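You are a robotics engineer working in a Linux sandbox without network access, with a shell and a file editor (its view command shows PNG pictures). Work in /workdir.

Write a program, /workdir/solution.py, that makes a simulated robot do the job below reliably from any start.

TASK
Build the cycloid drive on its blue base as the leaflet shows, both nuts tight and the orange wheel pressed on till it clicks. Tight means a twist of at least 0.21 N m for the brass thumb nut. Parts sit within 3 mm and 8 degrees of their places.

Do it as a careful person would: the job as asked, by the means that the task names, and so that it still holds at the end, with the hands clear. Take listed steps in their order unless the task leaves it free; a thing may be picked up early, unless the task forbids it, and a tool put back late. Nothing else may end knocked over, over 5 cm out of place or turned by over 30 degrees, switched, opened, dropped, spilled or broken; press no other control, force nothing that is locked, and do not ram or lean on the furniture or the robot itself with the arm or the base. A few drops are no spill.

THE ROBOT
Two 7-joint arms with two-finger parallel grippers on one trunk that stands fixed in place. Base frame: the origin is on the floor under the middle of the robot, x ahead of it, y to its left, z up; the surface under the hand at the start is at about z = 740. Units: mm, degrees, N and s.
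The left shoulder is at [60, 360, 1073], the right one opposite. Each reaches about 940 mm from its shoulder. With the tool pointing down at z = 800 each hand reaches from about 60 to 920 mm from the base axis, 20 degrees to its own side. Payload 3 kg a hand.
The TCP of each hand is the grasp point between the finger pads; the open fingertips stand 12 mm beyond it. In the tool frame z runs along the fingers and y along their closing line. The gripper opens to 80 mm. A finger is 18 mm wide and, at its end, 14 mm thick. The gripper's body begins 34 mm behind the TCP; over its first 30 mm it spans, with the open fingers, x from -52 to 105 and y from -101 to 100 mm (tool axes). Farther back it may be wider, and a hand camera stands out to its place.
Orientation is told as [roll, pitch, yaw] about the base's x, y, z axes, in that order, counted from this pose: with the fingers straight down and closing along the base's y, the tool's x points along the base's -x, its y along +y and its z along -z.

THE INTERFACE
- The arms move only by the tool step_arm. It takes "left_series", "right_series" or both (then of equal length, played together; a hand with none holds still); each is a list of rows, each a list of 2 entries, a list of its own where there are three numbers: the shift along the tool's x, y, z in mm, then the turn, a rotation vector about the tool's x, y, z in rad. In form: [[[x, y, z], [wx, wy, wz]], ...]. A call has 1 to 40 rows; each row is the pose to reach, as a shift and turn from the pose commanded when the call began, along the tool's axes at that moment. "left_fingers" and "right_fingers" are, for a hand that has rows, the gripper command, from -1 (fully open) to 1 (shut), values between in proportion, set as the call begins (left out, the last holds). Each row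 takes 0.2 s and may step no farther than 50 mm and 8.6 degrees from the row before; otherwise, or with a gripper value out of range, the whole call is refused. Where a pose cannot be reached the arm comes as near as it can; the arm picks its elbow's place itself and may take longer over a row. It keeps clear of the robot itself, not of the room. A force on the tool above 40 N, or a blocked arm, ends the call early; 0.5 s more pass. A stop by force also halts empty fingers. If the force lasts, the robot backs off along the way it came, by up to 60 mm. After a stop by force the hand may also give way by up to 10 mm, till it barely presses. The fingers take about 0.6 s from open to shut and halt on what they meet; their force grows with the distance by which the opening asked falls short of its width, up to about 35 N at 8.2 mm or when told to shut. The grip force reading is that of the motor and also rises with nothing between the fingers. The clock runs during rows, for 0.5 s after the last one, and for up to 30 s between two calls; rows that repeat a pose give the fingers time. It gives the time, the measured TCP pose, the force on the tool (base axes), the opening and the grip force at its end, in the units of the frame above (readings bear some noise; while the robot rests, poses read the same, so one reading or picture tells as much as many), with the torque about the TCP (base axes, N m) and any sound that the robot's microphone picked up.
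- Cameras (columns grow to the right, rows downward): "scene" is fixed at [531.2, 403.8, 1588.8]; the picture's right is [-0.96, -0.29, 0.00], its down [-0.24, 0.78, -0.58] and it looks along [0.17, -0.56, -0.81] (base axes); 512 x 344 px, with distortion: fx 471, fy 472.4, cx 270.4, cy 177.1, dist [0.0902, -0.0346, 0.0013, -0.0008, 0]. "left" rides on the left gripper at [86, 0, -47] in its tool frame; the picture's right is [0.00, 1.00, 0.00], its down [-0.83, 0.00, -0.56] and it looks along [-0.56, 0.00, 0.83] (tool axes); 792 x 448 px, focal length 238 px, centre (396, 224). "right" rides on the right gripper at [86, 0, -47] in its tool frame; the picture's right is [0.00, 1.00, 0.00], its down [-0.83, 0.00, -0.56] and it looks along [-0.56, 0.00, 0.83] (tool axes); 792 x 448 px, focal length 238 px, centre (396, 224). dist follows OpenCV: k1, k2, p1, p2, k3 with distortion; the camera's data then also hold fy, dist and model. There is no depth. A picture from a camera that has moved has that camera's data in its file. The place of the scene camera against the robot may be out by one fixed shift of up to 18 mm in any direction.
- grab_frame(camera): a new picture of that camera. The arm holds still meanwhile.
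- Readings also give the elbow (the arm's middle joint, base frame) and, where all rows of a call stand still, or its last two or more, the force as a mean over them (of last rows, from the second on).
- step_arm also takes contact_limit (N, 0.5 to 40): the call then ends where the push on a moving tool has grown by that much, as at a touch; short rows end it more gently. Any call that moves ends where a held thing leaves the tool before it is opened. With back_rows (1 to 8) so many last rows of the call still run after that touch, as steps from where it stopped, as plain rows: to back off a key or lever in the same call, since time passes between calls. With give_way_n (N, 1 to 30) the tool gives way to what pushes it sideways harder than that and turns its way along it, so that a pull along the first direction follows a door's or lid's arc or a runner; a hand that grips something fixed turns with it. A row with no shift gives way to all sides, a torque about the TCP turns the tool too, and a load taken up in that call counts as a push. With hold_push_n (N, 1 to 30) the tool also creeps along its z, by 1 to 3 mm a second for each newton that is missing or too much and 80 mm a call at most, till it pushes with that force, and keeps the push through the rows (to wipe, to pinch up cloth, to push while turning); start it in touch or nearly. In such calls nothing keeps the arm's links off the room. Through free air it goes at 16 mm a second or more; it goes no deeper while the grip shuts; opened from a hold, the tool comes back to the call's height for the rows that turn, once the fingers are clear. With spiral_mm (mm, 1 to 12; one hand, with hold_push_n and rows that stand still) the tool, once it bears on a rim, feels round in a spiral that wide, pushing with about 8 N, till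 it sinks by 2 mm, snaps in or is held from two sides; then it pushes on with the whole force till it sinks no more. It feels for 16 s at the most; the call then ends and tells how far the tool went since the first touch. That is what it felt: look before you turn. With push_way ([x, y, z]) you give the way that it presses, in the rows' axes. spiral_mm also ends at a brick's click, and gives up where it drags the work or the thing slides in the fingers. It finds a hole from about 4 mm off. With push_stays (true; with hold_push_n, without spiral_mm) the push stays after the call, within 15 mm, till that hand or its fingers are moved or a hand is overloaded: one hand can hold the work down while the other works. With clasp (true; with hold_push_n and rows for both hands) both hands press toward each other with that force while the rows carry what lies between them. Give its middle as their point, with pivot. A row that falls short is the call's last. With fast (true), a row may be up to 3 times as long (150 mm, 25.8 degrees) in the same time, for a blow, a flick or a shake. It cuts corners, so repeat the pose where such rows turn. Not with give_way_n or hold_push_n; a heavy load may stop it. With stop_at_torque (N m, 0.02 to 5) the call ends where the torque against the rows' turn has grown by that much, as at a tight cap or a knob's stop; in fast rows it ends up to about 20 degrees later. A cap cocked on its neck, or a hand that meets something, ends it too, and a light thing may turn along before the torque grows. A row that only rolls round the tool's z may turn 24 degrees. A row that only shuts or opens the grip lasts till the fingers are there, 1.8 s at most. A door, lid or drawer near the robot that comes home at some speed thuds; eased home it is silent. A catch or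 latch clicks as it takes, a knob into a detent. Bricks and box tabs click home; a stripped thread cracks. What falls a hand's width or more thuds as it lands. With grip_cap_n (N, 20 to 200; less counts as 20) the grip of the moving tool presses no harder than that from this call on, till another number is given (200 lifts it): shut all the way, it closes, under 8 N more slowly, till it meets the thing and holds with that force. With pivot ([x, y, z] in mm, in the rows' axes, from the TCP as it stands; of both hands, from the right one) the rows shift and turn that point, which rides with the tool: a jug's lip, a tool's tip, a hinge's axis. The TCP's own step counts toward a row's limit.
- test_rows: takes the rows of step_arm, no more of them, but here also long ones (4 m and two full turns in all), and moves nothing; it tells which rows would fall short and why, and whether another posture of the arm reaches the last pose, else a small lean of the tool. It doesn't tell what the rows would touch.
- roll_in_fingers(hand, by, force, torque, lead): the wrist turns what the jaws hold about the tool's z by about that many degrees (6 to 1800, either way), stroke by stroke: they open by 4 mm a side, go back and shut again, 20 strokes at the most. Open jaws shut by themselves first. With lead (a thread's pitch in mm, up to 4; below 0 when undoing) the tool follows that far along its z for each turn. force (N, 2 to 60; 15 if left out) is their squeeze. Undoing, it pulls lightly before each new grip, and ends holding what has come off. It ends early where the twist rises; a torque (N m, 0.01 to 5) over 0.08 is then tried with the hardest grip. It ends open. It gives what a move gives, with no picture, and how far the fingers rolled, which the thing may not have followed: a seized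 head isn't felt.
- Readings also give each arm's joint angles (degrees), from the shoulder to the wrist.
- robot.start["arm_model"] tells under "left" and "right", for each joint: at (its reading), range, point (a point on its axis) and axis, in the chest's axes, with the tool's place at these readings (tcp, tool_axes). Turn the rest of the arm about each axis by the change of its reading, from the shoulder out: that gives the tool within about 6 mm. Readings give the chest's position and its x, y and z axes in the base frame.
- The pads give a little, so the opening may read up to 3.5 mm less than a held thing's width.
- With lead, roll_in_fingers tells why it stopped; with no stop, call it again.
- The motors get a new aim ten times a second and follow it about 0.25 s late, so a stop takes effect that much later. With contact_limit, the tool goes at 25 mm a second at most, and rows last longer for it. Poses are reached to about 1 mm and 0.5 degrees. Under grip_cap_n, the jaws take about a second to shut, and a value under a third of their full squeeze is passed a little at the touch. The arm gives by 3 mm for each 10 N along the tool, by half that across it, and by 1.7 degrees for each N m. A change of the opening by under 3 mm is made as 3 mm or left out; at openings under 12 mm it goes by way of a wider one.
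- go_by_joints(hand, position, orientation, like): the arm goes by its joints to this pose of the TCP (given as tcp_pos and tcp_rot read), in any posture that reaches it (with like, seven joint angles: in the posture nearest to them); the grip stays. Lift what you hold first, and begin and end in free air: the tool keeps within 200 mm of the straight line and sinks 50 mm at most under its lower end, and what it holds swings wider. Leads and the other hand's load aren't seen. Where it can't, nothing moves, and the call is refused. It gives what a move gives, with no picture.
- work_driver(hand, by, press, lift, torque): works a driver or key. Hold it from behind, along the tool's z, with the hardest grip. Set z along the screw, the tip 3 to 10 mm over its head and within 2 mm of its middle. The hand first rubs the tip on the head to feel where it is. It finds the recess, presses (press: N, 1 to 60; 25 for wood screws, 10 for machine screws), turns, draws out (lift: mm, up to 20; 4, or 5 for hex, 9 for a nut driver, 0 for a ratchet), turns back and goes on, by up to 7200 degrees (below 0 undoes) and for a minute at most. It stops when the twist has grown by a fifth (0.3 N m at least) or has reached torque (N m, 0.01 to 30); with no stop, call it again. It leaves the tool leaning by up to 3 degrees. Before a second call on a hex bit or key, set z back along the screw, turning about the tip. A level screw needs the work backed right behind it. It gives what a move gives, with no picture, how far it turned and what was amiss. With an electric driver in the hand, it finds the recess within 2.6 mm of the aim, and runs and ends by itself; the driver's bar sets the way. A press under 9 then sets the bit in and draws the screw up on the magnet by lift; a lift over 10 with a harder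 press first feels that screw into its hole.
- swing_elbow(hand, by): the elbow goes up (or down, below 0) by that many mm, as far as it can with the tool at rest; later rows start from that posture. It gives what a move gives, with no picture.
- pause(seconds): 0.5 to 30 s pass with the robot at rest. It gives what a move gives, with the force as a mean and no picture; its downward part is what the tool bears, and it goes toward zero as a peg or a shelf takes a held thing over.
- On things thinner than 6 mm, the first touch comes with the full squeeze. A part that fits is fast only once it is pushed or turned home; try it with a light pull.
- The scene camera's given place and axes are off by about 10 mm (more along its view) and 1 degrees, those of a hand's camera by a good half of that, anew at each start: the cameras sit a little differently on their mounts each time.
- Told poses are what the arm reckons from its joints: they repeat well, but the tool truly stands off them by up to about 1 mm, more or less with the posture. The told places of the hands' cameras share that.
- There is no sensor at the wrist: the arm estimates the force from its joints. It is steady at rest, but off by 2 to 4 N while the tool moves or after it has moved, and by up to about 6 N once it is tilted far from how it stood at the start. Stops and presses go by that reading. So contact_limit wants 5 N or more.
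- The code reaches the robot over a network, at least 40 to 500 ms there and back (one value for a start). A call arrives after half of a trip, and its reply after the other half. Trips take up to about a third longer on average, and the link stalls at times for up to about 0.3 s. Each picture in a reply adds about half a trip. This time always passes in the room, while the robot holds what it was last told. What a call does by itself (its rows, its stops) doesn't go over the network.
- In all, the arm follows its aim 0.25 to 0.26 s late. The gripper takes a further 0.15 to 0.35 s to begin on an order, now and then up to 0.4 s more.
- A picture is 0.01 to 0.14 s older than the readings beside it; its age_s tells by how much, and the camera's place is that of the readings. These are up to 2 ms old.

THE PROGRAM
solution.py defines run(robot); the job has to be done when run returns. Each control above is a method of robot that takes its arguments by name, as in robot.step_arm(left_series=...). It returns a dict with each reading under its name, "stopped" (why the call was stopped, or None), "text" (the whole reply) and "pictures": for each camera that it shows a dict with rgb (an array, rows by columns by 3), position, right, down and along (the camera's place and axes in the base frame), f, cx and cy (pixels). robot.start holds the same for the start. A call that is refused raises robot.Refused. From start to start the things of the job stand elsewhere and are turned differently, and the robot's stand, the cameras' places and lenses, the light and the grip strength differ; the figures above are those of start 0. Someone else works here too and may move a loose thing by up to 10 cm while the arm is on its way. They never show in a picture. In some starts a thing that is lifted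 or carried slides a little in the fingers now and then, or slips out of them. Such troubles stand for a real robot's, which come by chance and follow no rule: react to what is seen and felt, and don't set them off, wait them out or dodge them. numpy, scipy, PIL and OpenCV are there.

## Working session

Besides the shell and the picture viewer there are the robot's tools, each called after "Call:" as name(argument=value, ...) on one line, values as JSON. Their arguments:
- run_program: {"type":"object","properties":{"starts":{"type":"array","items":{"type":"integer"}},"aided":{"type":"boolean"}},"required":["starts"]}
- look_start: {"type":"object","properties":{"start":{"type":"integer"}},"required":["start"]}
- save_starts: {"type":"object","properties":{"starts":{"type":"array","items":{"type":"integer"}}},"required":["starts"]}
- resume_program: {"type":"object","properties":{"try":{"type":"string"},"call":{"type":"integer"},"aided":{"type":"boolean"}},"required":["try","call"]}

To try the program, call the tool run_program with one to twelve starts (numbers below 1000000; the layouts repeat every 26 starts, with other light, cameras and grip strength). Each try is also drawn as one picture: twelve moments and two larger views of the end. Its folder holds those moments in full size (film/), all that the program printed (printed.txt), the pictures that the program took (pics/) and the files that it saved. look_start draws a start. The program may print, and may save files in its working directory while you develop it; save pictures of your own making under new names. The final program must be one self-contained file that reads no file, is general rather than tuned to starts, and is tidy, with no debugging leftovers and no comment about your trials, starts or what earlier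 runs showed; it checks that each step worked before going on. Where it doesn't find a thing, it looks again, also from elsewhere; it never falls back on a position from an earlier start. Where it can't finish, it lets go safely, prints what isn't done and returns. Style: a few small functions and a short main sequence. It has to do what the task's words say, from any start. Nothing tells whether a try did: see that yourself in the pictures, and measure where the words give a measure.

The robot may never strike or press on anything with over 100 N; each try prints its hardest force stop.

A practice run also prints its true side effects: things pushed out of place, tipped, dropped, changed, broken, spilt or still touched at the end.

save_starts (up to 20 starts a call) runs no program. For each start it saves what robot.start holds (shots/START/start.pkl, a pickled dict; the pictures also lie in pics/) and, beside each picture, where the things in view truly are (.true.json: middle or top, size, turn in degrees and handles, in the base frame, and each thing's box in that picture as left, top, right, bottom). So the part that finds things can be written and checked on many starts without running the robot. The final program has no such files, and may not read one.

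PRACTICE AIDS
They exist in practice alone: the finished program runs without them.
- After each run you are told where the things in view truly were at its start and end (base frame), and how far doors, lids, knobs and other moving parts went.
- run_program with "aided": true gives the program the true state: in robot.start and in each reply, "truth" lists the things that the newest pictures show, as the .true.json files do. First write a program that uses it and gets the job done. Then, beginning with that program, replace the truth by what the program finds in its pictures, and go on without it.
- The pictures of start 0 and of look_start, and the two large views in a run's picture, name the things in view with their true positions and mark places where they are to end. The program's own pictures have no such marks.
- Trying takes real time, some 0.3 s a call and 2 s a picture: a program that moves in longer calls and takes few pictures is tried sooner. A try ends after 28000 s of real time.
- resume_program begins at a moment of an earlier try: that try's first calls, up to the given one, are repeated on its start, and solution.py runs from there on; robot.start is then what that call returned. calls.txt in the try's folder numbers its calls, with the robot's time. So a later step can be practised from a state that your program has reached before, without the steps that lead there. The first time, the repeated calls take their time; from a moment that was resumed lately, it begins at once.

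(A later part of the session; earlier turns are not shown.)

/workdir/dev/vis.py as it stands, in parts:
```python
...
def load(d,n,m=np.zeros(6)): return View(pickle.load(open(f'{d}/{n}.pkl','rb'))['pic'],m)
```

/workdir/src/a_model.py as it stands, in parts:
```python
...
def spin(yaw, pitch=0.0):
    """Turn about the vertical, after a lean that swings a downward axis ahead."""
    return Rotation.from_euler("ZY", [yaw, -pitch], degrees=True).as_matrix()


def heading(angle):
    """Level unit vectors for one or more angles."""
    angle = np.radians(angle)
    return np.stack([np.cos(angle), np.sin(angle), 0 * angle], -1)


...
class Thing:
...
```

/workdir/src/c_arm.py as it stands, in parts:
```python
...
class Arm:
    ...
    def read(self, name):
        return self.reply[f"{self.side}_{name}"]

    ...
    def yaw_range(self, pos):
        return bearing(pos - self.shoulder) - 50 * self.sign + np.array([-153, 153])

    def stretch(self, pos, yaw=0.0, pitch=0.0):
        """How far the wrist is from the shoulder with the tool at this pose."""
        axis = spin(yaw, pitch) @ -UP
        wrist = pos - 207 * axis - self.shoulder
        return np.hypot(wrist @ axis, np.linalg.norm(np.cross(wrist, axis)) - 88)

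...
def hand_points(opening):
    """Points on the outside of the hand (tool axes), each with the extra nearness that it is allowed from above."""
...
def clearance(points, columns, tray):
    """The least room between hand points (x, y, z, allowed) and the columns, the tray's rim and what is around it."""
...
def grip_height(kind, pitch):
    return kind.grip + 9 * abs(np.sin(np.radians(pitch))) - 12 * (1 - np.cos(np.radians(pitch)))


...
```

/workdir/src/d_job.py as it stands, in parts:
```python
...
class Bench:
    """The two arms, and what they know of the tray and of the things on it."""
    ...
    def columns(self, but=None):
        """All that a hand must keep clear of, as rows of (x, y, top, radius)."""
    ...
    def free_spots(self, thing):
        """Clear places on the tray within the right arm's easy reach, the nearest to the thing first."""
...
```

```bash
cd /workdir && cat src/d_job.py; cat dev/dbg.py; cat dev/lv.py; cat dev/t22.py; cat dev/t18.py
```

```text
# ---------------------------------------------------------------- the bench

SURVEY = [(-55, -160, 0), (-55, 160, 0), (-110, 0, 0), (60, -150, 70), (30, 150, -60), (60, -150, 170), (30, 150, 170)]


class Bench:
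    """The two arms, and what they know of the tray and of the things on it."""

    def __init__(self, robot):
        self.left, self.right = Arm(robot, "left"), Arm(robot, "right")
        self.base = self.tray = self.rests = None
        self.loose = []       # things on the tray
        self.built = []       # things on the base, in the base's own axes

    def arm(self, arm):
        """Makes way for this arm."""
        (self.left if arm is self.right else self.right).park()
        return arm

    def find_kit(self):
        """Finds the base and its tray from high up."""
        arm = self.arm(self.right)
        for y in (-180, 20, -380):
            arm.travel(np.array([640.0, y]), 0, height=TRAVEL + 100, rest=2, opening=80)
            shot = arm.look()
            shot.mount = arm.mount = rough_mount(shot)
            for base in detect(shot, BASE, np.array([760, y, TABLE + 6 + STAND]), (200, 260), 0.45)[:1]:
                for tray in detect(shot, TRAY, base.pos - STAND * UP, (330, 450), 0.3)[:1]:
                    self.base, self.tray = (replace(t, yaw=wrap(t.yaw, 180)) for t in (base, tray))
                    return note('kit', self.base, self.tray)  #DBG
                    return
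        raise Trouble("the base and its tray are not to be seen")

    def calibrate(self, arm, views):
        """Finds how the arm's camera sits on the hand, from pictures of the base."""
        shots = []
        for pos, yaw in views:
            arm.travel(pos, yaw, rest=3, opening=80)
            shots.append(arm.look())
        first = not self.right.calibrated
        shots[0].mount = rough_mount(shots[0])
        if first:
            self.base = refine(shots[0], search(shots[0], self.base, 12, 3))
        arm.mount, base = fit_mount(shots, self.base, (4, 4, 4, 2) if first else (0.3, 0.3, 0.2, 0.1))
        note('mount', arm.side, arm.mount, base)  #DBG
        if base.score < 0.4:
            raise Trouble(f"the {arm.side} camera does not show the fingers and the base plainly")
        if first:
            self.base, self.tray.pos[2] = base, base.pos[2] - STAND
        arm.calibrated = True

    def prepare(self):
        self.find_kit()
        self.calibrate(self.right, [(self.base.pos - 15 * heading(yaw), yaw) for yaw in (0, -70, 70, 160)])
        self.survey(PARTS)
        self.rests = next((replace(t, pos=t.pos - 8 * UP) for t in self.loose if t.kind is BRIDGE), None)

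    def in_place(self, thing):
        """A thing given in the base's axes, in those of the robot."""
        return Thing(thing.kind, self.base.at(*thing.pos), self.base.yaw + thing.yaw)

    def columns(self, but=None):
        """All that a hand must keep clear of, as rows of (x, y, top, radius)."""
        plate = [(0, side * y, 0, radius) for side in (-1, 1) for y, radius in ((0, 57), (28, 40), (50, 25), (70, 12))]
        pins = [(*PIN_CIRCLE * heading(60.0 * k)[:2], 16, 4) for k in range(6)]
        posts = [(0, -POST_SPAN, 43, 3), (0, POST_SPAN, 43, 3), (0, 0, 23, 4)]
        things = [t for t in self.loose if t is not but] + [self.in_place(t) for t in self.built]
        things += [self.rests] if self.rests else []
        return [[*self.base.at(*c[:3]), c[3]] for c in plate + pins + posts] + [c for t in things for c in t.columns()]

    def missing(self, kind):
        return kind.count - sum(t.kind is kind for t in self.built)

    def spot(self, shot):
        """Adds the things that a picture shows on the tray to those known. Tells whether any of them was new."""
        around = [self.base.at(x, y, z) for x, y in BASE.edges[::4, :2] for z in (-STAND, 0, 30 * bool(self.built))]
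        screen = cv2.convexHull(shot.project(np.array(around)).astype(np.float32))
        seen, new = [], False
        for kind in filter(self.missing, PARTS):
            for thing in detect(shot, kind, self.tray.pos + kind.rest * UP, TRAY_HALF, 0.7):
                pixel = shot.project(thing.at(z=kind.columns[0][2] / 2))
                hidden = cv2.pointPolygonTest(screen, tuple(pixel.tolist()), False) > 0
                known = [t for t in self.loose if t.kind is kind and gap(t.pos, thing.pos) < 8]
                if hidden or any(gap(c, thing.pos) < c[3] + 5 for t in seen for c in t.columns()):
                    continue
                seen.append(thing)
                if not known:
                    note('new', thing)  #DBG
                    self.loose.append(thing)
                    new = True
        return new

    def survey(self, kinds):
        """Looks the tray over anew, from as many sides as it takes to find all things of these kinds."""
        arm = self.arm(self.right)
        self.loose = []
        for k, (x, y, yaw) in enumerate(SURVEY):
            arm.travel(self.tray.at(x, y), yaw, rest=2, opening=80)
            self.spot(arm.look())
            if k and all(sum(t.kind is kind for t in self.loose) >= self.missing(kind) for kind in kinds):
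                return

    def see_base(self, shot):
        """Follows the base, which stands loose on the tray. Tells whether the picture showed it."""
        base = refine(shot, self.base, (3, 3, 0.15, 2), (5, 3, 2, 1.5))
        if base.score < 0.4:
            moved = detect(shot, BASE, self.base.pos, (170, 170), 0.4)
            base = max([base] + moved, key=lambda t: t.score)
        note('base', base, base.pos - self.base.pos)  #DBG
        if base.score > 0.25:
            self.base = replace(base, pos=np.r_[base.pos[:2], 0.7 * self.base.pos[2] + 0.3 * base.pos[2]],
                                yaw=self.base.yaw + wrap(base.yaw - self.base.yaw, 180))
        return base.score > 0.25

    def free_spots(self, thing):
        """Clear places on the tray within the right arm's easy reach, the nearest to the thing first."""
        columns, room = np.array(self.columns(thing)), thing.kind.radius + 22
        spots = [self.tray.at(x, y) for x in np.arange(room - TRAY_HALF[0], TRAY_HALF[0] - room, 16)
                 for y in np.arange(room - TRAY_HALF[1], TRAY_HALF[1] - room, 16)]
        spots = [p for p in spots if self.right.stretch(p) < REACH - 20 and gap(p, self.base.pos) > 85 + room
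                 and (np.linalg.norm(columns[:, :2] - p[:2], axis=1) - columns[:, 3]).min() > room]
        return [Thing(thing.kind, p, thing.yaw) for p in sorted(spots, key=lambda p: gap(p, thing.pos))]

    def plan_seating(self, thing, seat, columns):
        liked_yaw = 100 if thing.kind is NUT else 0
        pitches = (0, 8, -8, 16, -16) if thing.kind in (ROLLER, SPACER) else (0, 8, -8)
        return plan_move(self.right, thing, seat, pitches, columns, self.tray, thing.kind.key, liked_yaw)

    def plan_relay(self, thing, seat, columns):
        """A move that sets a thing down again, where the right hand can take it to its seat."""
        pitches = [0] + [side * pitch for pitch in range(8, 33, 4) for side in (1, -1)]
        for spot in self.free_spots(thing)[:60:3]:
            spot.yaw = seat.yaw
            if self.plan_seating(spot, seat, columns):
                moves = [plan_move(arm, thing, spot, pitches, columns, self.tray, 360 * (thing.kind is CAM))
                         for arm in (self.right, self.left)]
                if any(moves):
                    return min(filter(None, moves), key=lambda m: m.cost + 6 * (m.arm is self.left))
        return None

    def plan(self, kind, seat):
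        """The next move that brings a thing of this kind to the seat, or nearer to it."""
        things = sorted((t for t in self.loose if t.kind is kind), key=lambda t: self.right.stretch(t.pos))
        for planner in (self.plan_seating, self.plan_relay):
            for thing in things:
                move = planner(thing, seat, self.columns(thing))
                if move:
                    return move
        return None


# ---------------------------------------------------------------- handling

def look_closely(bench, move):
    """Hovers over the thing and finds it anew. Tells whether the move is still good."""
    arm, thing, kind = bench.arm(move.arm), move.thing, move.thing.kind
    if not arm.calibrated:
        bench.calibrate(arm, [(bench.base.at(-90, 170), -30), (bench.base.at(-60, 150), -70)])
    arm.travel(thing.pos, move.pick_yaw, move.pitch, opening=kind.width + 10)
    arm.move(thing.at(z=kind.grip + 62), rest=2)
    shot = arm.look()
    seen = refine(shot, search(shot, thing, 6, 4))
    if kind is CAM and seen.score > 0.55:
        seen.yaw = cam_yaw(shot, seen)
    note('close', seen, seen.pos - thing.pos)  #DBG
    if seen.score < 0.55 or seen.yaw is None:
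        bench.loose.remove(thing)
        bench.spot(shot)
        return False
    turned = kind is CAM and abs(wrap(seen.yaw - thing.yaw)) > 6
    thing.pos, thing.yaw = seen.pos, seen.yaw
    return not bench.spot(shot) and not turned


def pick(bench, move):
    """Takes the thing that the hand hovers over, and lifts it."""
    arm, thing = move.arm, move.thing
    grasp = thing.at(z=grip_height(thing.kind, move.pitch))
    arm.move(grasp + (thing.kind.columns[0][2] - thing.kind.grip + 18) * UP, step=25, rest=2)
    bench.loose.remove(thing)
    if not arm.move(grasp, step=5, rest=1, contact_limit=9) and arm.pos[2] > grasp[2] + 4:
        raise Slipped(f"something is in the way at the {thing.kind.name}")
    arm.take(thing)
    if thing.kind is HUB:
        arm.rise(arm.aim[2] + 40, 20, rest=1)
        find_hub_pins(arm, arm.look())
    arm.rise(step=30)


def find_hub_pins(arm, shot):
    yaws = np.arange(0, 72, 0.5)
    hub = arm.carried()
    scores = pin_scores(shot, hub, yaws)
    arm.held.yaw += yaws[scores.argmax()] - hub.yaw
    note('pins', yaws[scores.argmax()], scores.max())  #DBG


def check_hold(arm, shot):
    """Corrects the held thing's place in the fingers, should it have slid."""
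    thing = arm.carried()
    seen = max((refine(shot, replace(thing, pos=thing.pos + slide * UP), (0.2, 0.2, 3, 3))
                for slide in (0, -3, -6, -9, 3)), key=lambda t: t.score)
    note('hold', seen, (seen.pos - thing.pos) @ spin(arm.yaw), seen.yaw - thing.yaw)  #DBG
    if seen.score > 0.4 and abs(seen.pos[2] - thing.pos[2]) > 1.5:
        arm.held.pos[2] += seen.pos[2] - thing.pos[2]
    if seen.score > 0.4 and thing.kind.period:
        arm.held.yaw += seen.yaw - thing.yaw


def tool_pose(arm, goal, near_yaw):
    """The TCP's place and the yaw that put the held thing at its goal."""
    key = goal.kind.key
    yaw = near_yaw + (wrap(goal.yaw - arm.held.yaw - near_yaw, key) if key else 0)
    return goal.pos - spin(yaw) @ arm.held.pos, yaw


def set_down(bench, arm, spot, yaw):
    """Stands the held thing on the tray."""
    pos = spot.pos - spin(yaw) @ arm.held.pos
    arm.travel(pos, yaw, arm.pitch)
    arm.move(pos + 14 * UP, step=35)
    arm.move(pos - 1.5 * UP, step=4, contact_limit=6)
    bench.loose.append(replace(arm.carried(), pos=spot.pos))
    arm.release(spot.kind.width)
    arm.rise()


def fetch(bench, seat):
    """Brings a thing for the seat into the right hand, by way of a nearer place if need be. Gives that last move."""
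    surveys = 0
    for _ in range(10):
        goal = bench.in_place(seat)
        move = bench.plan(seat.kind, goal)
        note('plan', move and (move.arm.side, move.thing, move.goal.pos, move.pitch, move.pick_yaw, move.place_yaw, move.cost))  #DBG
        if not move and surveys == 2:
            break
        if not move:
            bench.survey([seat.kind])
            surveys += 1
        elif look_closely(bench, move):
            pick(bench, move)
            if move.goal is goal:
                return move
            set_down(bench, move.arm, move.goal, move.place_yaw)
    raise Trouble(f"no {seat.kind.name} is to be found where a hand can take it")


def insert(bench, move, seat, entry):
    """Lowers the held thing onto its seat, feeling for the way in if it stands on a rim. Tells whether it got there.

    entry is the height over the plate at which its foot may first touch.
    """
    arm, kind = move.arm, seat.kind
    arm.travel(bench.in_place(seat).pos, move.place_yaw, move.pitch, rest=2)
    shot = arm.look()
    check_hold(arm, shot)
    if not bench.see_base(shot):
        return False
    nudge = {CAM: 12, DISC: 3, HUB: 2.5, BRIDGE: 0.8}.get(kind, 0)
    for k in (0, 1, -1, 2, -2, 3, -3) if nudge else (0, 0):
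        goal = replace(seat, yaw=seat.yaw + k * nudge)
        if kind is CAM:
            goal.pos = THROW * heading(goal.yaw)
        pos, yaw = tool_pose(arm, bench.in_place(goal), move.place_yaw)
        arm.move(pos + (entry + 6 - seat.pos[2]) * UP, yaw, step=25, turn=6, rest=2)
        arm.move(pos - UP, step=4, contact_limit=8)
        left = arm.pos[2] - pos[2]
        if left > 1.5:
            left = arm.press(7) - pos[2]
        if left > 2 and k == 0:
            left = arm.press(9, spiral_mm=3) - pos[2]
        note('insert', k, left, arm.pos - pos)  #DBG
        if left <= 2:
            return True
        arm.rise(pos[2] + entry + 6 - seat.pos[2], 10)
    return False


def seated(bench, seat):
    """The thing on its seat, in the base's axes, if it shows there from above or else from another side."""
    arm = bench.right
    arm.rise(rest=2)
    for yaw in (None, 0, 70, -70):
        if yaw is not None:
            arm.travel(bench.in_place(seat).pos - 25 * heading(yaw), yaw, rest=2)
        shot = arm.look()
        bench.see_base(shot)
        goal = bench.in_place(seat)
        seen = refine(shot, goal, (1.5, 1.5, 0.2, 4) if seat.kind in (CAM, CAM_BEARING, DISC) else (0.3, 0.3, 2, 2))
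        note('seated', seen, seen.pos - goal.pos, seen.yaw - goal.yaw)  #DBG
        if seen.score > 0.45 and np.linalg.norm(seen.pos - goal.pos) < 2:
            return Thing(seat.kind, (seen.pos - bench.base.pos) @ spin(bench.base.yaw), seen.yaw - bench.base.yaw)
    return None


def put_back(bench, move):
    """Frees the hand of a thing that would not go in."""
    arm = move.arm
    arm.rise(step=15)
    set_down(bench, arm, move.thing, move.pick_yaw)


def mount(bench, kind, place, entry, yaw=0.0, stop=None, fasten=None):
    """Puts one part on its place on the base, and sees that it sits there.

    stop is the height to which the fingers bring it, if that isn't its last; fasten then does the rest.
    """
    seat = Thing(kind, np.array(place, float), yaw)
    brought = seat if stop is None else replace(seat, pos=np.r_[seat.pos[:2], stop])
    for _ in range(5):
        note('MOUNT', kind.name, seat.pos)  #DBG
        try:
            move = fetch(bench, brought)
            if not insert(bench, move, brought, entry):
                put_back(bench, move)
                continue
            if fasten:
                fasten(bench, seat)
            bench.right.release(kind.width)
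        except Slipped as why:
            print(f"Trying again: {why}.")
            for arm in (bench.left, bench.right):
                if not arm.parked:
                    arm.release(kind.width)
                    arm.rise()
            bench.survey([kind])
            continue
        thing = seated(bench, seat)
        if thing:
            bench.built.append(thing)
            return thing
        bench.survey([kind])
    raise Trouble(f"the {kind.name} does not go onto its place")


def turning_range(bench, arm):
    """The yaws between which the hand can turn where it is."""
    low, high = arm.yaw_range(arm.aim)
    ends = []
    for way in (-2, 2):
        yaw = arm.yaw
        while low < yaw + way < high and arm.stretch(arm.aim, yaw + way, arm.pitch) < REACH:
            yaw += way
        ends.append(yaw)
    return ends


def wring(arm, centre):
    """Twists the gripped nut on in small steps, lets go, and gives the twist that it bore."""
    twists = []
    for _ in range(7):
        arm.move(centre, arm.yaw - 4)
        twists.append(arm.read("wrist_torque")[2])
        if len(twists) == 3 and max(twists) < 0.15:
            break
    arm.release(NUT.width)
    note('wring', twists, arm.read("wrist_torque")[2])  #DBG
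    return np.mean(sorted(twists)[-2:]) - np.clip(arm.read("wrist_torque")[2], -0.05, 0.1)


def screw_down(bench, seat):
    """Runs the nut down its post stroke by stroke, till it bears well over the twist that counts as tight."""
    arm = bench.right
    low, high = turning_range(bench, arm)
    lowest = bench.in_place(seat).pos[2] + grip_height(NUT, arm.pitch) + 0.3
    centre, turned, check = arm.aim - UP, 0.0, False
    arm.held = None
    while turned < 4000:
        if check:
            twist = wring(arm, centre)
            turned += 100
            if twist > 0.32:
                return print(f"The nut bears a twist of {twist:.2f} N m.")
            check = False
        else:
            start = arm.yaw
            stopped = not arm.move(centre - (start - low) / 360 * UP, low, turn=24, stop_at_torque=0.3)
            turned += max(start - arm.yaw, 30)
            centre[2] = max(centre[2] - (start - arm.yaw) / 360, lowest)
            check = stopped or arm.read("wrist_torque")[2] > 0.2 or turned > 2500
            arm.release(NUT.width)
        arm.move(centre, high, turn=24)
        arm.fingers(0)
        if arm.read("opening") < NUT.width - 5:
            raise Slipped("the nut is not on its post")
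    arm.release(NUT.width)
    raise Trouble("a nut does not come tight")


def press_home(bench, seat):
    """Pushes the wheel on till it clicks, at need with the shut fingers on its top."""
    arm = bench.right
    arm.heard = ""
    arm.press(26, rows=6)
    if not arm.heard:
        arm.release(WHEEL.width)
        top = bench.in_place(seat).at(z=14 + 12)
        arm.rise(top[2] + 8)
        arm.fingers(0)
        arm.move(top, step=3, contact_limit=8)
        arm.press(30, rows=8)
        arm.rise(top[2] + 8)
    if not arm.heard:
        raise Trouble("the wheel does not click")


# ---------------------------------------------------------------- the job

def build(bench):
    bench.prepare()
    cam = mount(bench, CAM, (THROW, 0, 0), entry=23)
    crank = bearing(mount(bench, CAM_BEARING, THROW * heading(bearing(cam.pos)), entry=23).pos)
    for angle in (0, 60, -60, 120, -120, 180):
        mount(bench, ROLLER, PIN_CIRCLE * heading(angle), entry=16)
    disc = mount(bench, DISC, THROW * heading(crank), entry=23, yaw=36 - crank / 5)
    mount(bench, HUB, (0, 0, 2), entry=19, yaw=disc.yaw)
    for y in (POST_SPAN, -POST_SPAN):
        mount(bench, SPACER, (0, y, 0), entry=43)
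    mount(bench, BRIDGE, (0, 0, 25.5), entry=52, yaw=90)
    mount(bench, TOP_BEARING, (0, 0, 28.5), entry=52, stop=32.5)
    for y in (-POST_SPAN, POST_SPAN):
        mount(bench, NUT, (0, y, 33.5), entry=43, stop=39.5, fasten=screw_down)
    mount(bench, WHEEL, (0, 0, 41), entry=52, stop=42, fasten=press_home)


def run(robot):
    bench = Bench(robot)
    try:
        build(bench)
        print("The drive is built.")
    except (Trouble, Slipped, robot.Refused) as why:
        undone = ", ".join(kind.name for kind in PARTS if bench.missing(kind))
        print(f"Stopped: {why}. Not done: {undone}.")
    for arm in (bench.left, bench.right):
        arm.park()


# ---- debugging
import pickle as _pk, sys as _sys
np.set_printoptions(precision=2, suppress=True, linewidth=250)
_LOG = open('log.txt', 'w'); _SHOTS = []; _N = [0, None]
def _f(a):
    if isinstance(a, Thing): return f'<{a.kind.name} {np.round(a.pos,2)} {a.yaw if a.yaw is None else round(float(a.yaw),1)} s{a.score:.2f}>'
    if isinstance(a, tuple): return ' '.join(map(_f, a))
    if isinstance(a, (float, np.floating)): return f'{a:.2f}'
    return str(a)
def note(*a): print('#', *map(_f, a), file=_LOG, flush=True)
def note_call(arm, n, limits):
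    o = arm.reply; _N[0] += 1
    extra = [l[:150] for l in o['text'].split('\n') if not l.startswith(('left_', 'right_', 'chest', 'time_s', 'left joints', 'right joints'))]
    lim = {k.replace('right_', '').replace('left_', '')[:7]: round(v, 2) for k, v in limits.items() if k != 'push_way'}
    print(_N[0], o['time_s'], arm.side[0], _sys._getframe(3).f_code.co_name, n, lim or '', arm.read('tcp_pos'), arm.read('tcp_rot'), 'F', arm.read('ft_force'), 'Tz', arm.read('wrist_torque')[2], 'o', arm.read('opening'), arm.read('finger_force'), extra or '', file=_LOG, flush=True)
def note_shot(arm):
    _N[0] += 1
    h = arm.held and arm.carried()
    _SHOTS.append(dict(call=_N[0], side=arm.side, pos=arm.pos, rot=arm.rot, opening=arm.read('opening'), mount=arm.mount, tag=_sys._getframe(2).f_code.co_name, held=h and (h.kind.name, h.pos, h.yaw), truth=_N[1]))
    _pk.dump(_SHOTS, open('shots.pkl', 'wb'))
    print(_N[0], 'shot', len(_SHOTS) - 1, _SHOTS[-1]['tag'], file=_LOG, flush=True)
_run = run
def run(robot):
    class Spy:
        def __getattr__(self, k): return getattr(robot, k)
        def grab_frame(self, **kw):
            o = robot.grab_frame(**kw); _N[1] = o.get('truth'); return o
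    _run(Spy())
import pickle,glob,time
exec(''.join(open(f).read() for f in sorted(glob.glob('/workdir/src/[a-c]_*.py'))))
from PIL import Image
np.set_printoptions(precision=2,suppress=True,linewidth=200)
STARTS=[0,1,3,4,5,6,8,10,12,17,23,24]
def old(path,mount=np.zeros(7)):
    d=pickle.load(open(path+'.pkl','rb')); s=Shot(d['pic'],d['tcp'],d['R'],d.get('open',80.),mount); s.truth=d.get('truth'); s.raw=d['pic']['rgb']; return s
def draw(shot,pts,box=None,sc=2,col=(255,0,0)):
    im=cv2.resize(shot.raw,None,fx=sc,fy=sc,interpolation=cv2.INTER_CUBIC)
    for p in shot.project(pts): cv2.circle(im,tuple(np.round((p+.5)*sc-.5).astype(int).tolist()),1,col,-1) if sc>2 else cv2.circle(im,tuple(np.round((p+.5)*sc-.5).astype(int).tolist()),0,col,-1)
    if box is not None:
        x,y,w,h=box; x=int(np.clip(x,0,792-w)); y=int(np.clip(y,0,448-h)); im=im[int(y*sc):int(y*sc)+int(h*sc),int(x*sc):int(x*sc)+int(w*sc)]
    return im
def montage(ims,cols,out='/workdir/pics/a.png'):
    ims=list(ims)
    while len(ims)%cols: ims.append(np.zeros_like(ims[0]))
    Image.fromarray(np.vstack([np.hstack(ims[i:i+cols]) for i in range(0,len(ims),cols)])).save(out)
NAMES={'ring roller':ROLLER,'bridge spacer':SPACER,'eccentric cam':CAM,'cam bearing':CAM_BEARING,'lobed disc':DISC,'output hub':HUB,'bearing bridge':BRIDGE,'top bearing':TOP_BEARING,'brass thumb nut':NUT,'output wheel':WHEEL}
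def truth(layout):
    import json
    T=[]
    for f in glob.glob(f'/workdir/shots/{layout}/pics/*.true.json')+glob.glob(f'/workdir/shots/{layout}/*.true.json'):
        j=json.load(open(f)); T+=j if isinstance(j,list) else j['things']
    for f in glob.glob(f'/workdir/runs/007_start{layout}/*v*.pkl'): T+=pickle.load(open(f,'rb'))['truth']
    out={}
    for t in T:
        if t['name'] in NAMES: out[(t['name'],*t['centre'][:2])]=Thing(NAMES[t['name']],np.array([*t['centre'][:2],746.+NAMES[t['name']].rest]),t['yaw']-90.*(t['name']!='bearing bridge'))
    return list(out.values())
def overlay(v,t,size=100,sc=3.2,rot=None):
    k=t.kind; e=silhouette(v,k,t.pos,spin(t.yaw) if rot is None else rot); px,st,cl=find_edges(v,k.tone,k.contrast,e,1.5); p0=v.project(e[0])
    c=p0.mean(0); x=int(np.clip(c[0]-size/2,0,792-size)); y=int(np.clip(c[1]-size/2,0,448-size)); sc=320/size
    im=cv2.resize(v.raw[y:y+size,x:x+size],(320,320),interpolation=cv2.INTER_CUBIC)
    for p,c_ in zip(p0,cl): cv2.circle(im,tuple(np.round((p-[x,y]+.5)*sc-.5).astype(int).tolist()),1,(0,255,255) if c_>.8 else (255,0,255) if c_>.4 else (255,0,0),-1)
    cv2.putText(im,f'{t.score:.2f}',(4,14),0,.5,(255,255,255)); return im
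exec(open('/workdir/dev/lv.py').read()); exec(open('/workdir/src/d_job.py').read())
import sys
note=lambda *a:None
cal=pickle.load(open('dev/cal12.pkl','rb'))
class Rb: pass
for L in map(int,sys.argv[1:]):
    r=Rb(); r.start=pickle.load(open(f'shots/{L}/start.pkl','rb')); b=Bench(r); T=truth(L)
    y0=[t for t in T if t.kind is BRIDGE][0].pos[1]
    T=[t for t in T if t.kind in (DISC,HUB,TOP_BEARING,WHEEL)]
    for k,ps in ((ROLLER,[(x,y) for x in (793,845) for y in (136,188,240)]),(CAM,[(735,136)]),(SPACER,[(735,188),(735,240)]),(CAM_BEARING,[(635,235)]),(NUT,[(630,175),(670,125)]),(BRIDGE,[(640,0)])):
        T+=[Thing(k,np.array([x,y0+y,746.+k.rest]),90.*(k is BRIDGE)) for x,y in ps]
    b.loose=T; b.base=Thing(BASE,np.array([789.2,y0-1,796.])); b.tray=Thing(TRAY,np.array([734.2,y0-1,746.])); b.rests=replace(T[-1],pos=T[-1].pos-8*UP)
    out=[]; t0=time.time()
    def mount(bench,kind,place,entry,yaw=0.,stop=None,fasten=None):
        seat=Thing(kind,np.array(place,float),yaw); br=seat if stop is None else replace(seat,pos=np.r_[seat.pos[:2],stop])
        if not any(t.kind is kind for t in b.loose): out.append(f'{kind.name[:3]}:?'); b.built.append(seat); return seat
        for _ in range(3):
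            goal=b.in_place(br); m=b.plan(kind,goal)
            if not m: out.append(f'{kind.name}:NONE'); break
            out.append(f"{kind.name[:3] if m.goal is goal else '>'+m.arm.side[0]}({m.pitch},{m.pick_yaw:.0f},{m.place_yaw:.0f}|{m.cost:.0f})"); b.loose.remove(m.thing); m.arm.yaw=m.place_yaw
            if m.goal is goal: break
            b.loose.append(m.goal)
        b.built.append(seat); return seat
    b.prepare=lambda:None; build(b); print(L,y0,round(time.time()-t0),' '.join(out))
exec(open('/workdir/dev/lv.py').read())
import collections
cal=pickle.load(open('dev/cal12.pkl','rb'))
R=collections.defaultdict(list); FP=collections.defaultdict(list); tt=collections.Counter()
for s in STARTS:
    m,bp,by,ml=cal[s]; T=truth(s); y0=round((bp[1]+1)/25)*25; off=bp-[790,y0,796]
    for n in ('sv0','sv2'):
        v=old(f'runs/007_start{s}/{n}',m)
        for k in PARTS:
            t0=time.time(); F=detect(v,k,np.array([735,y0,bp[2]-50+k.rest]),TRAY_HALF,0.35); tt[k.name]+=time.time()-t0
            TT=[t for t in T if t.kind is k]
            for f in F:
                c=[t for t in TT if gap(t.pos+off,f.pos)<6]
                if not c: FP[k.name].append((round(f.score,2),s,n,f.pos[:2].round()-[0,y0]))
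            for t in TT:
                if (t.pos[1]-y0>-70 if n=='sv2' else t.pos[1]-y0<=50):
                    c=[f for f in F if gap(t.pos+off,f.pos)<6]
                    if c: R[k.name].append([c[0].score,*(c[0].pos-t.pos-off)[:2],wrap(c[0].yaw-t.yaw,k.period or 1e-9)])
                    else: print('miss',s,n,k.name,t.pos-[0,y0,0])
for k in PARTS:
    r=np.array(R[k.name]); print(k.name,len(r),'score',np.sort(r[:,0])[:3],round(r[:,0].mean(),2),'err',r[:,1:].mean(0),r[:,1:].std(0),'t',round(tt[k.name]/24,2)); print('    FP',sorted(FP[k.name],key=lambda x:-x[0])[:3])
```

View /workdir/start0/pics/000_right.png

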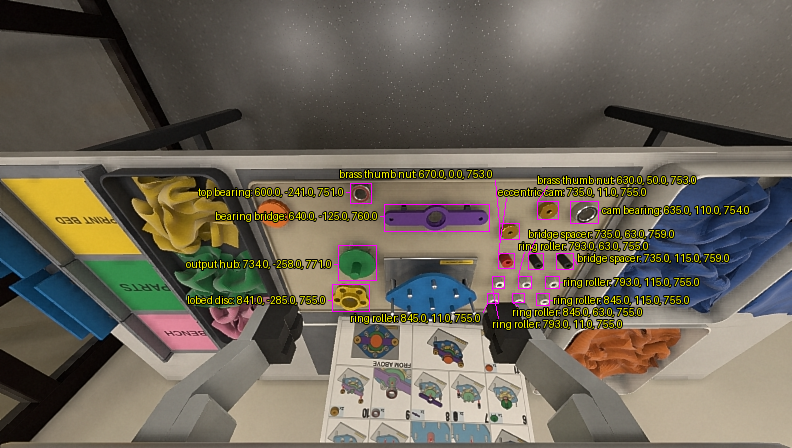

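```bash
cd /workdir && nproc && free -g && ls runs runs/014_start0 | head -80 && time python dev/t22.py 0 1 3 8
```

```text
2
               total        used        free      shared  buff/cache   available
Mem:               3           0           3           0           0           3
Swap:              0           0           0
runs:
003_start0
004_start0
005_start0
006_start0
007_start0
007_start1
007_start10
007_start12
007_start17
007_start23
007_start24
007_start3
007_start4
007_start5
007_start6
007_start8
008_start0
009_start0
010_start0
011_start0
012_start0
013_start0
014_start0

runs/014_start0:
calls.txt
film
film.png
log.txt
p16.pkl
p24.pkl
p8.pkl
pics
printed.txt
s.pkl
solution.py
t2.pkl
t5.pkl
t8.pkl
w_0.pkl
w_2.pkl
w_3.pkl
0 -125.0 10 cam(0,-12,-12|1) cam(0,84,0|4) rol(16,48,0|19) >l(0,-24,-18|7) rol(8,-12,72|13) >l(32,-42,0|52) rol(0,72,78|3) >l(0,-72,-48|4) rol(0,48,-6|2) >l(16,-30,-6|23) rol(0,-18,6|1) roller:NONE >r(0,6,30|3) lob(-8,-60,-60|20) hub(0,18,-2|2) spa(8,12,78|13) spa(16,60,90|21) bri(0,60,60|5) top(0,0,0|5) nut(0,0,96|2) nut(0,96,96|1) whe:?
1 -75.0 5 cam(8,-12,-12|9) cam(0,84,0|4) >l(0,-42,-12|7) rol(8,-6,6|15) >l(0,-24,-12|1) rol(8,-6,66|22) >l(20,-54,0|27) rol(0,-72,-72|8) >l(0,-72,-12|3) rol(0,-72,-6|2) >l(12,-30,-6|16) rol(0,-12,6|1) >l(32,60,-12|41) rol(0,-12,0|1) lob(8,-36,120|27) hub(0,0,0|2) spa(16,6,72|21) >l(0,-72,-72|4) spa(0,72,84|4) bri(0,60,60|5) top(0,0,0|5) nut(0,0,96|2) nut(8,60,60|10) whe:?
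3 -175.0 9 cam(0,-12,-12|1) cam(0,84,0|4) rol(8,42,0|10) rol(16,24,96|22) >l(0,-78,-78|10) rol(8,84,78|11) >r(20,18,-12|27) rol(0,-24,-6|1) >r(28,24,-36|38) rol(0,-36,6|1) roller:NONE >r(0,42,48|3) lob(-8,60,60|19) hub(0,0,0|1) spa(0,24,84|5) spa(8,84,84|11) bri(0,60,60|5) top(0,102,0|10) nut(0,0,96|2) nut(0,96,96|0) whe:?
8 -275.0 2 cam(0,-12,-12|1) cam(0,-72,0|3) rol(0,36,0|1) rol(0,36,72|5) rol(8,72,78|13) rol(8,18,78|18) rol(16,18,-78|23) >r(32,60,60|39) rol(0,48,0|1) lob(-8,138,62|34) hub(0,0,0|1) spa(0,-78,-84|5) spa(0,-72,-84|4) bri(0,-60,-60|5) top(0,6,0|5) nut(0,0,96|2) nut(0,96,96|0) whe:?
real	0m26.034s
user	0m26.136s
sys	0m0.084s
```

```bash
cd /workdir && cat > dev/t23.py <<'EOF'
exec(open('/workdir/dev/lv.py').read()); exec(open('/workdir/src/d_job.py').read())
class Rb: pass
r=Rb(); r.start=pickle.load(open('shots/0/start.pkl','rb')); b=Bench(r)
for y0 in (-75,-125,-175,-275):
    b.base=Thing(BASE,np.array([789.2,y0-1,796.])); b.tray=Thing(TRAY,np.array([734.2,y0-1,746.]))
    b.loose=[]; cols=np.array(b.columns())
    for extra in (0,5):
      for arm in (b.right,b.left):
        res=[]
        for pitch in range(-44,45,2):
            for yaw in range(-300,300,3):
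                pos=np.array([844.2,y0+135,746+grip_height(ROLLER,pitch)+extra])
                lo,hi=arm.yaw_range(pos); st=arm.stretch(pos,yaw,pitch)
                if lo<=yaw<=hi and st<=REACH:
                    hand=hand_points(28)
                    res.append((round(clearance(np.c_[pos+hand[:,:3]@(spin(yaw,pitch)@DOWN).T,hand[:,3]],cols,b.tray),1),pitch,yaw,round(st)))
        print(y0,extra,arm.side,sorted(res)[::-1][:5])
EOF
python dev/t23.py; ls start0/pics runs/014_start0/film
```

```text
-75 0 right []
-75 0 left [(np.float64(12.0), 40, -51, 679), (np.float64(11.8), 42, -51, 678), (np.float64(11.6), 44, -51, 676), (np.float64(11.6), 38, -54, 683), (np.float64(11.6), 36, -54, 686)]
-75 5 right []
-75 5 left [(np.float64(12.8), 32, -51, 687), (np.float64(12.8), 30, -51, 690), (np.float64(12.7), 34, -48, 683), (np.float64(12.6), 34, -51, 685), (np.float64(12.6), 28, -54, 695)]
-125 0 right [(np.float64(2.6), -28, 213, 712), (np.float64(2.4), -40, 210, 698), (np.float64(1.9), -28, 216, 713), (np.float64(1.9), -38, 210, 699), (np.float64(1.7), -42, 210, 696)]
-125 0 left [(np.float64(12.0), 40, -51, 696), (np.float64(11.8), 42, -51, 694), (np.float64(11.6), 44, -51, 693), (np.float64(11.6), 38, -54, 700), (np.float64(11.6), 36, -54, 702)]
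-125 5 right [(np.float64(5.1), 28, 21, 711), (np.float64(5.1), 28, 18, 711), (np.float64(5.1), -28, 213, 711), (np.float64(5.1), -28, 210, 711), (np.float64(5.1), -28, 207, 711)]
-125 5 left [(np.float64(12.8), 32, -51, 704), (np.float64(12.8), 30, -51, 707), (np.float64(12.7), 34, -48, 699), (np.float64(12.6), 34, -51, 701), (np.float64(12.6), 28, -54, 712)]
-175 0 right [(np.float64(10.0), -18, 207, 713), (np.float64(10.0), -18, 204, 713), (np.float64(10.0), -18, 201, 713), (np.float64(9.9), 18, 18, 713), (np.float64(9.9), -18, 198, 713)]
-175 0 left [(np.float64(11.8), 42, -51, 714), (np.float64(11.6), 44, -51, 712), (np.float64(11.0), 44, -54, 714), (np.float64(10.2), 44, -48, 711), (np.float64(10.2), -44, -228, 711)]
-175 5 right [(np.float64(15.0), -18, 201, 712), (np.float64(13.6), -20, 201, 707), (np.float64(12.8), -18, 204, 712), (np.float64(12.4), -20, 204, 707), (np.float64(12.2), -22, 201, 703)]
-175 5 left [(np.float64(12.3), 44, -51, 711), (np.float64(12.3), 44, -54, 712), (np.float64(12.0), 42, -51, 712), (np.float64(12.0), 42, -54, 714), (np.float64(12.0), 40, -48, 712)]
-275 0 right [(np.float64(13.2), -12, 204, 697), (np.float64(12.5), -12, 207, 697), (np.float64(12.5), -12, 201, 697), (np.float64(12.5), -14, 204, 692), (np.float64(12.5), -14, 201, 691)]
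-275 0 left []
-275 5 right [(np.float64(16.1), -14, 201, 690), (np.float64(15.7), -16, 201, 685), (np.float64(15.0), -18, 201, 680), (np.float64(14.8), -12, 201, 696), (np.float64(14.3), -12, 204, 696)]
-275 5 left []
runs/014_start0/film:
00_213s.png
01_227s.png
02_227s.png
03_240s.png
04_254s.png
05_268s.png
06_268s.png
07_285s.png
08_300s.png
09_317s.png
10_317s.png
11_319s.png

start0/pics:
000_left.json
000_left.png
000_right.json
000_right.png
000_scene.json
000_scene.png
```

View /workdir/runs/014_start0/film.png

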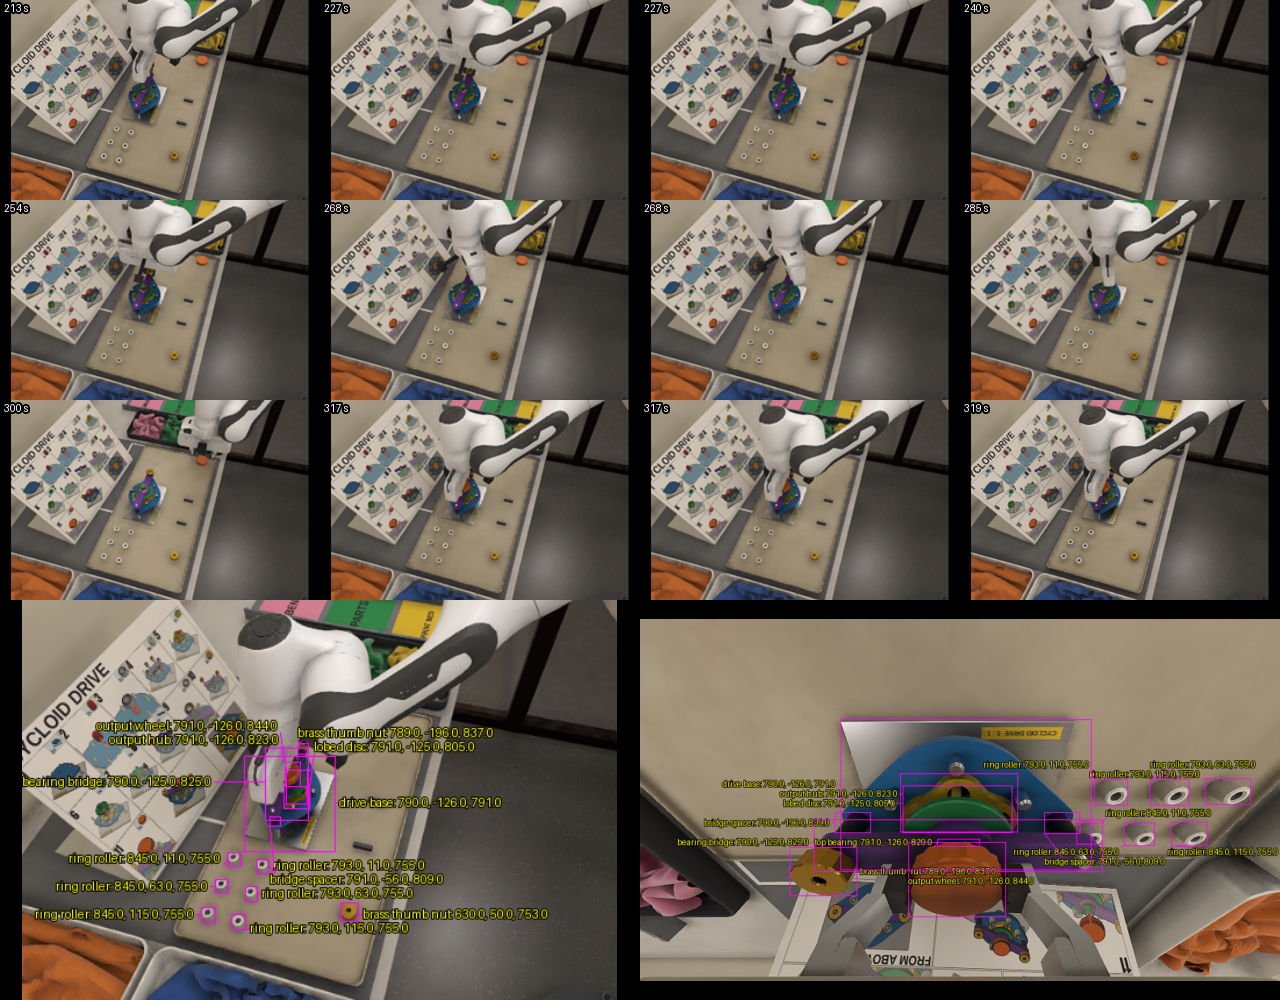

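```bash
cd /workdir && cat > dev/t23.py <<'EOF'
exec(open('/workdir/dev/lv.py').read()); exec(open('/workdir/src/d_job.py').read())
class Rb: pass
r=Rb(); r.start=pickle.load(open('shots/0/start.pkl','rb')); b=Bench(r)
for y0 in (-75,-125,-175,-275):
    b.base=Thing(BASE,np.array([789.2,y0-1,796.])); b.tray=Thing(TRAY,np.array([734.2,y0-1,746.]))
    T=[]
    for k,ps in ((SPACER,[(735,188),(735,240)]),(NUT,[(630,175),(670,125)]),(BRIDGE,[(640,0)])):
        T+=[Thing(k,np.array([x,y0+y,746.+k.rest]),90.*(k is BRIDGE)) for x,y in ps]
    b.loose=T
    for built in (0,1):
      b.built=[Thing(ROLLER,PIN_CIRCLE*heading(a)) for a in (0,60,-60,120,-120)] if built else []
      cols=np.array(b.columns())
      for arm in (b.right,b.left):
        res=[]
        for pitch in range(-44,45,4):
            for yaw in range(-300,300,6):
                pos=np.array([845,y0+136,746+grip_height(ROLLER,pitch)])
                lo,hi=arm.yaw_range(pos); st=arm.stretch(pos,yaw,pitch)
                if lo<=yaw<=hi and st<=REACH:
                    hand=hand_points(28)
                    res.append((round(float(clearance(np.c_[pos+hand[:,:3]@(spin(yaw,pitch)@DOWN).T,hand[:,3]],cols,b.tray)),1),pitch,yaw,round(st)))
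        print(y0,built,arm.side,sorted(res)[::-1][:5])
    print([ (s.pos[:2]-[0,y0]).round().tolist() for s in b.free_spots(Thing(ROLLER,np.array([845,y0+136,746.])))[:60:3]])
EOF
python dev/t23.py
```

```text
-75 0 right []
-75 0 left [(11.0, 36, -54, 686), (10.6, 40, -54, 682), (10.5, 32, -54, 691), (10.3, 44, -48, 675), (10.2, 44, -54, 679)]
-75 1 right []
-75 1 left [(11.0, 36, -54, 686), (10.6, 40, -54, 682), (10.5, 32, -54, 691), (10.3, 44, -48, 675), (10.2, 44, -54, 679)]
[[722.0, 96.0], [690.0, 64.0], [626.0, 224.0], [690.0, -64.0], [754.0, -112.0], [738.0, -112.0], [770.0, -128.0], [754.0, -128.0], [706.0, -112.0], [770.0, -144.0], [754.0, -144.0], [802.0, -160.0], [786.0, -160.0], [690.0, -128.0], [706.0, -144.0], [738.0, -160.0], [690.0, -144.0], [658.0, -128.0], [674.0, -144.0], [626.0, -112.0]]
-125 0 right [(2.6, -40, 210, 699), (2.2, -28, 210, 713), (2.2, -44, 210, 697), (0.4, -32, 222, 709), (0.4, -32, 216, 708)]
-125 0 left [(11.0, 36, -54, 702), (10.6, 40, -54, 698), (10.5, 32, -54, 707), (10.3, 44, -48, 692), (10.2, 44, -54, 695)]
-125 1 right [(2.6, -40, 210, 699), (2.2, -28, 210, 713), (2.2, -44, 210, 697), (0.4, -32, 222, 709), (0.4, -32, 216, 708)]
-125 1 left [(11.0, 36, -54, 702), (10.6, 40, -54, 698), (10.5, 32, -54, 707), (10.3, 44, -48, 692), (10.2, 44, -54, 695)]
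[[738.0, 128.0], [722.0, 144.0], [706.0, 160.0], [690.0, 80.0], [690.0, 208.0], [674.0, 224.0], [626.0, 112.0], [610.0, 128.0], [626.0, 240.0], [610.0, 240.0], [818.0, -128.0], [738.0, -112.0], [770.0, -128.0], [754.0, -128.0], [706.0, -112.0], [770.0, -144.0], [754.0, -144.0], [802.0, -160.0], [786.0, -160.0], [690.0, -128.0]]
-175 0 right [(9.6, -20, 210, 710), (8.6, 20, 18, 709), (8.6, -20, 204, 709), (8.6, -20, 198, 709), (7.5, -24, 210, 701)]
-175 0 left [(10.3, 44, -48, 711), (10.3, -44, -228, 711), (10.2, 44, -54, 714), (7.0, -40, -222, 712), (6.2, -44, -222, 710)]
-175 1 right [(9.6, -20, 210, 710), (8.6, -20, 204, 709), (7.5, -24, 210, 701), (7.0, 20, 18, 709), (7.0, -20, 198, 709)]
-175 1 left [(10.3, 44, -48, 711), (10.3, -44, -228, 711), (10.2, 44, -54, 714), (7.0, -40, -222, 712), (6.2, -44, -222, 710)]
[[754.0, 128.0], [738.0, 128.0], [722.0, 128.0], [722.0, 96.0], [690.0, 176.0], [690.0, 64.0], [674.0, 192.0], [674.0, 224.0], [658.0, 240.0], [642.0, 240.0], [610.0, 112.0], [690.0, -64.0], [754.0, -112.0], [802.0, -128.0], [786.0, -128.0], [690.0, -96.0], [802.0, -144.0], [786.0, -144.0], [690.0, -112.0], [706.0, -128.0]]
-275 0 right [(12.4, -12, 210, 699), (12.4, -12, 204, 698), (11.3, -12, 216, 700), (11.3, -12, 198, 698), (11.3, -16, 204, 687)]
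-275 0 left []
-275 1 right [(12.4, -12, 210, 699), (12.4, -12, 204, 698), (11.3, -12, 216, 700), (11.3, -12, 198, 698), (11.3, -16, 204, 687)]
-275 1 left []
[[786.0, 128.0], [770.0, 128.0], [754.0, 128.0], [770.0, 208.0], [738.0, 112.0], [722.0, 112.0], [706.0, 96.0], [690.0, 192.0], [690.0, 224.0], [690.0, 240.0], [658.0, 224.0], [642.0, 224.0], [626.0, 224.0], [610.0, 224.0], [722.0, -96.0], [690.0, -80.0], [706.0, -96.0], [722.0, -112.0], [818.0, -144.0], [738.0, -128.0]]
```

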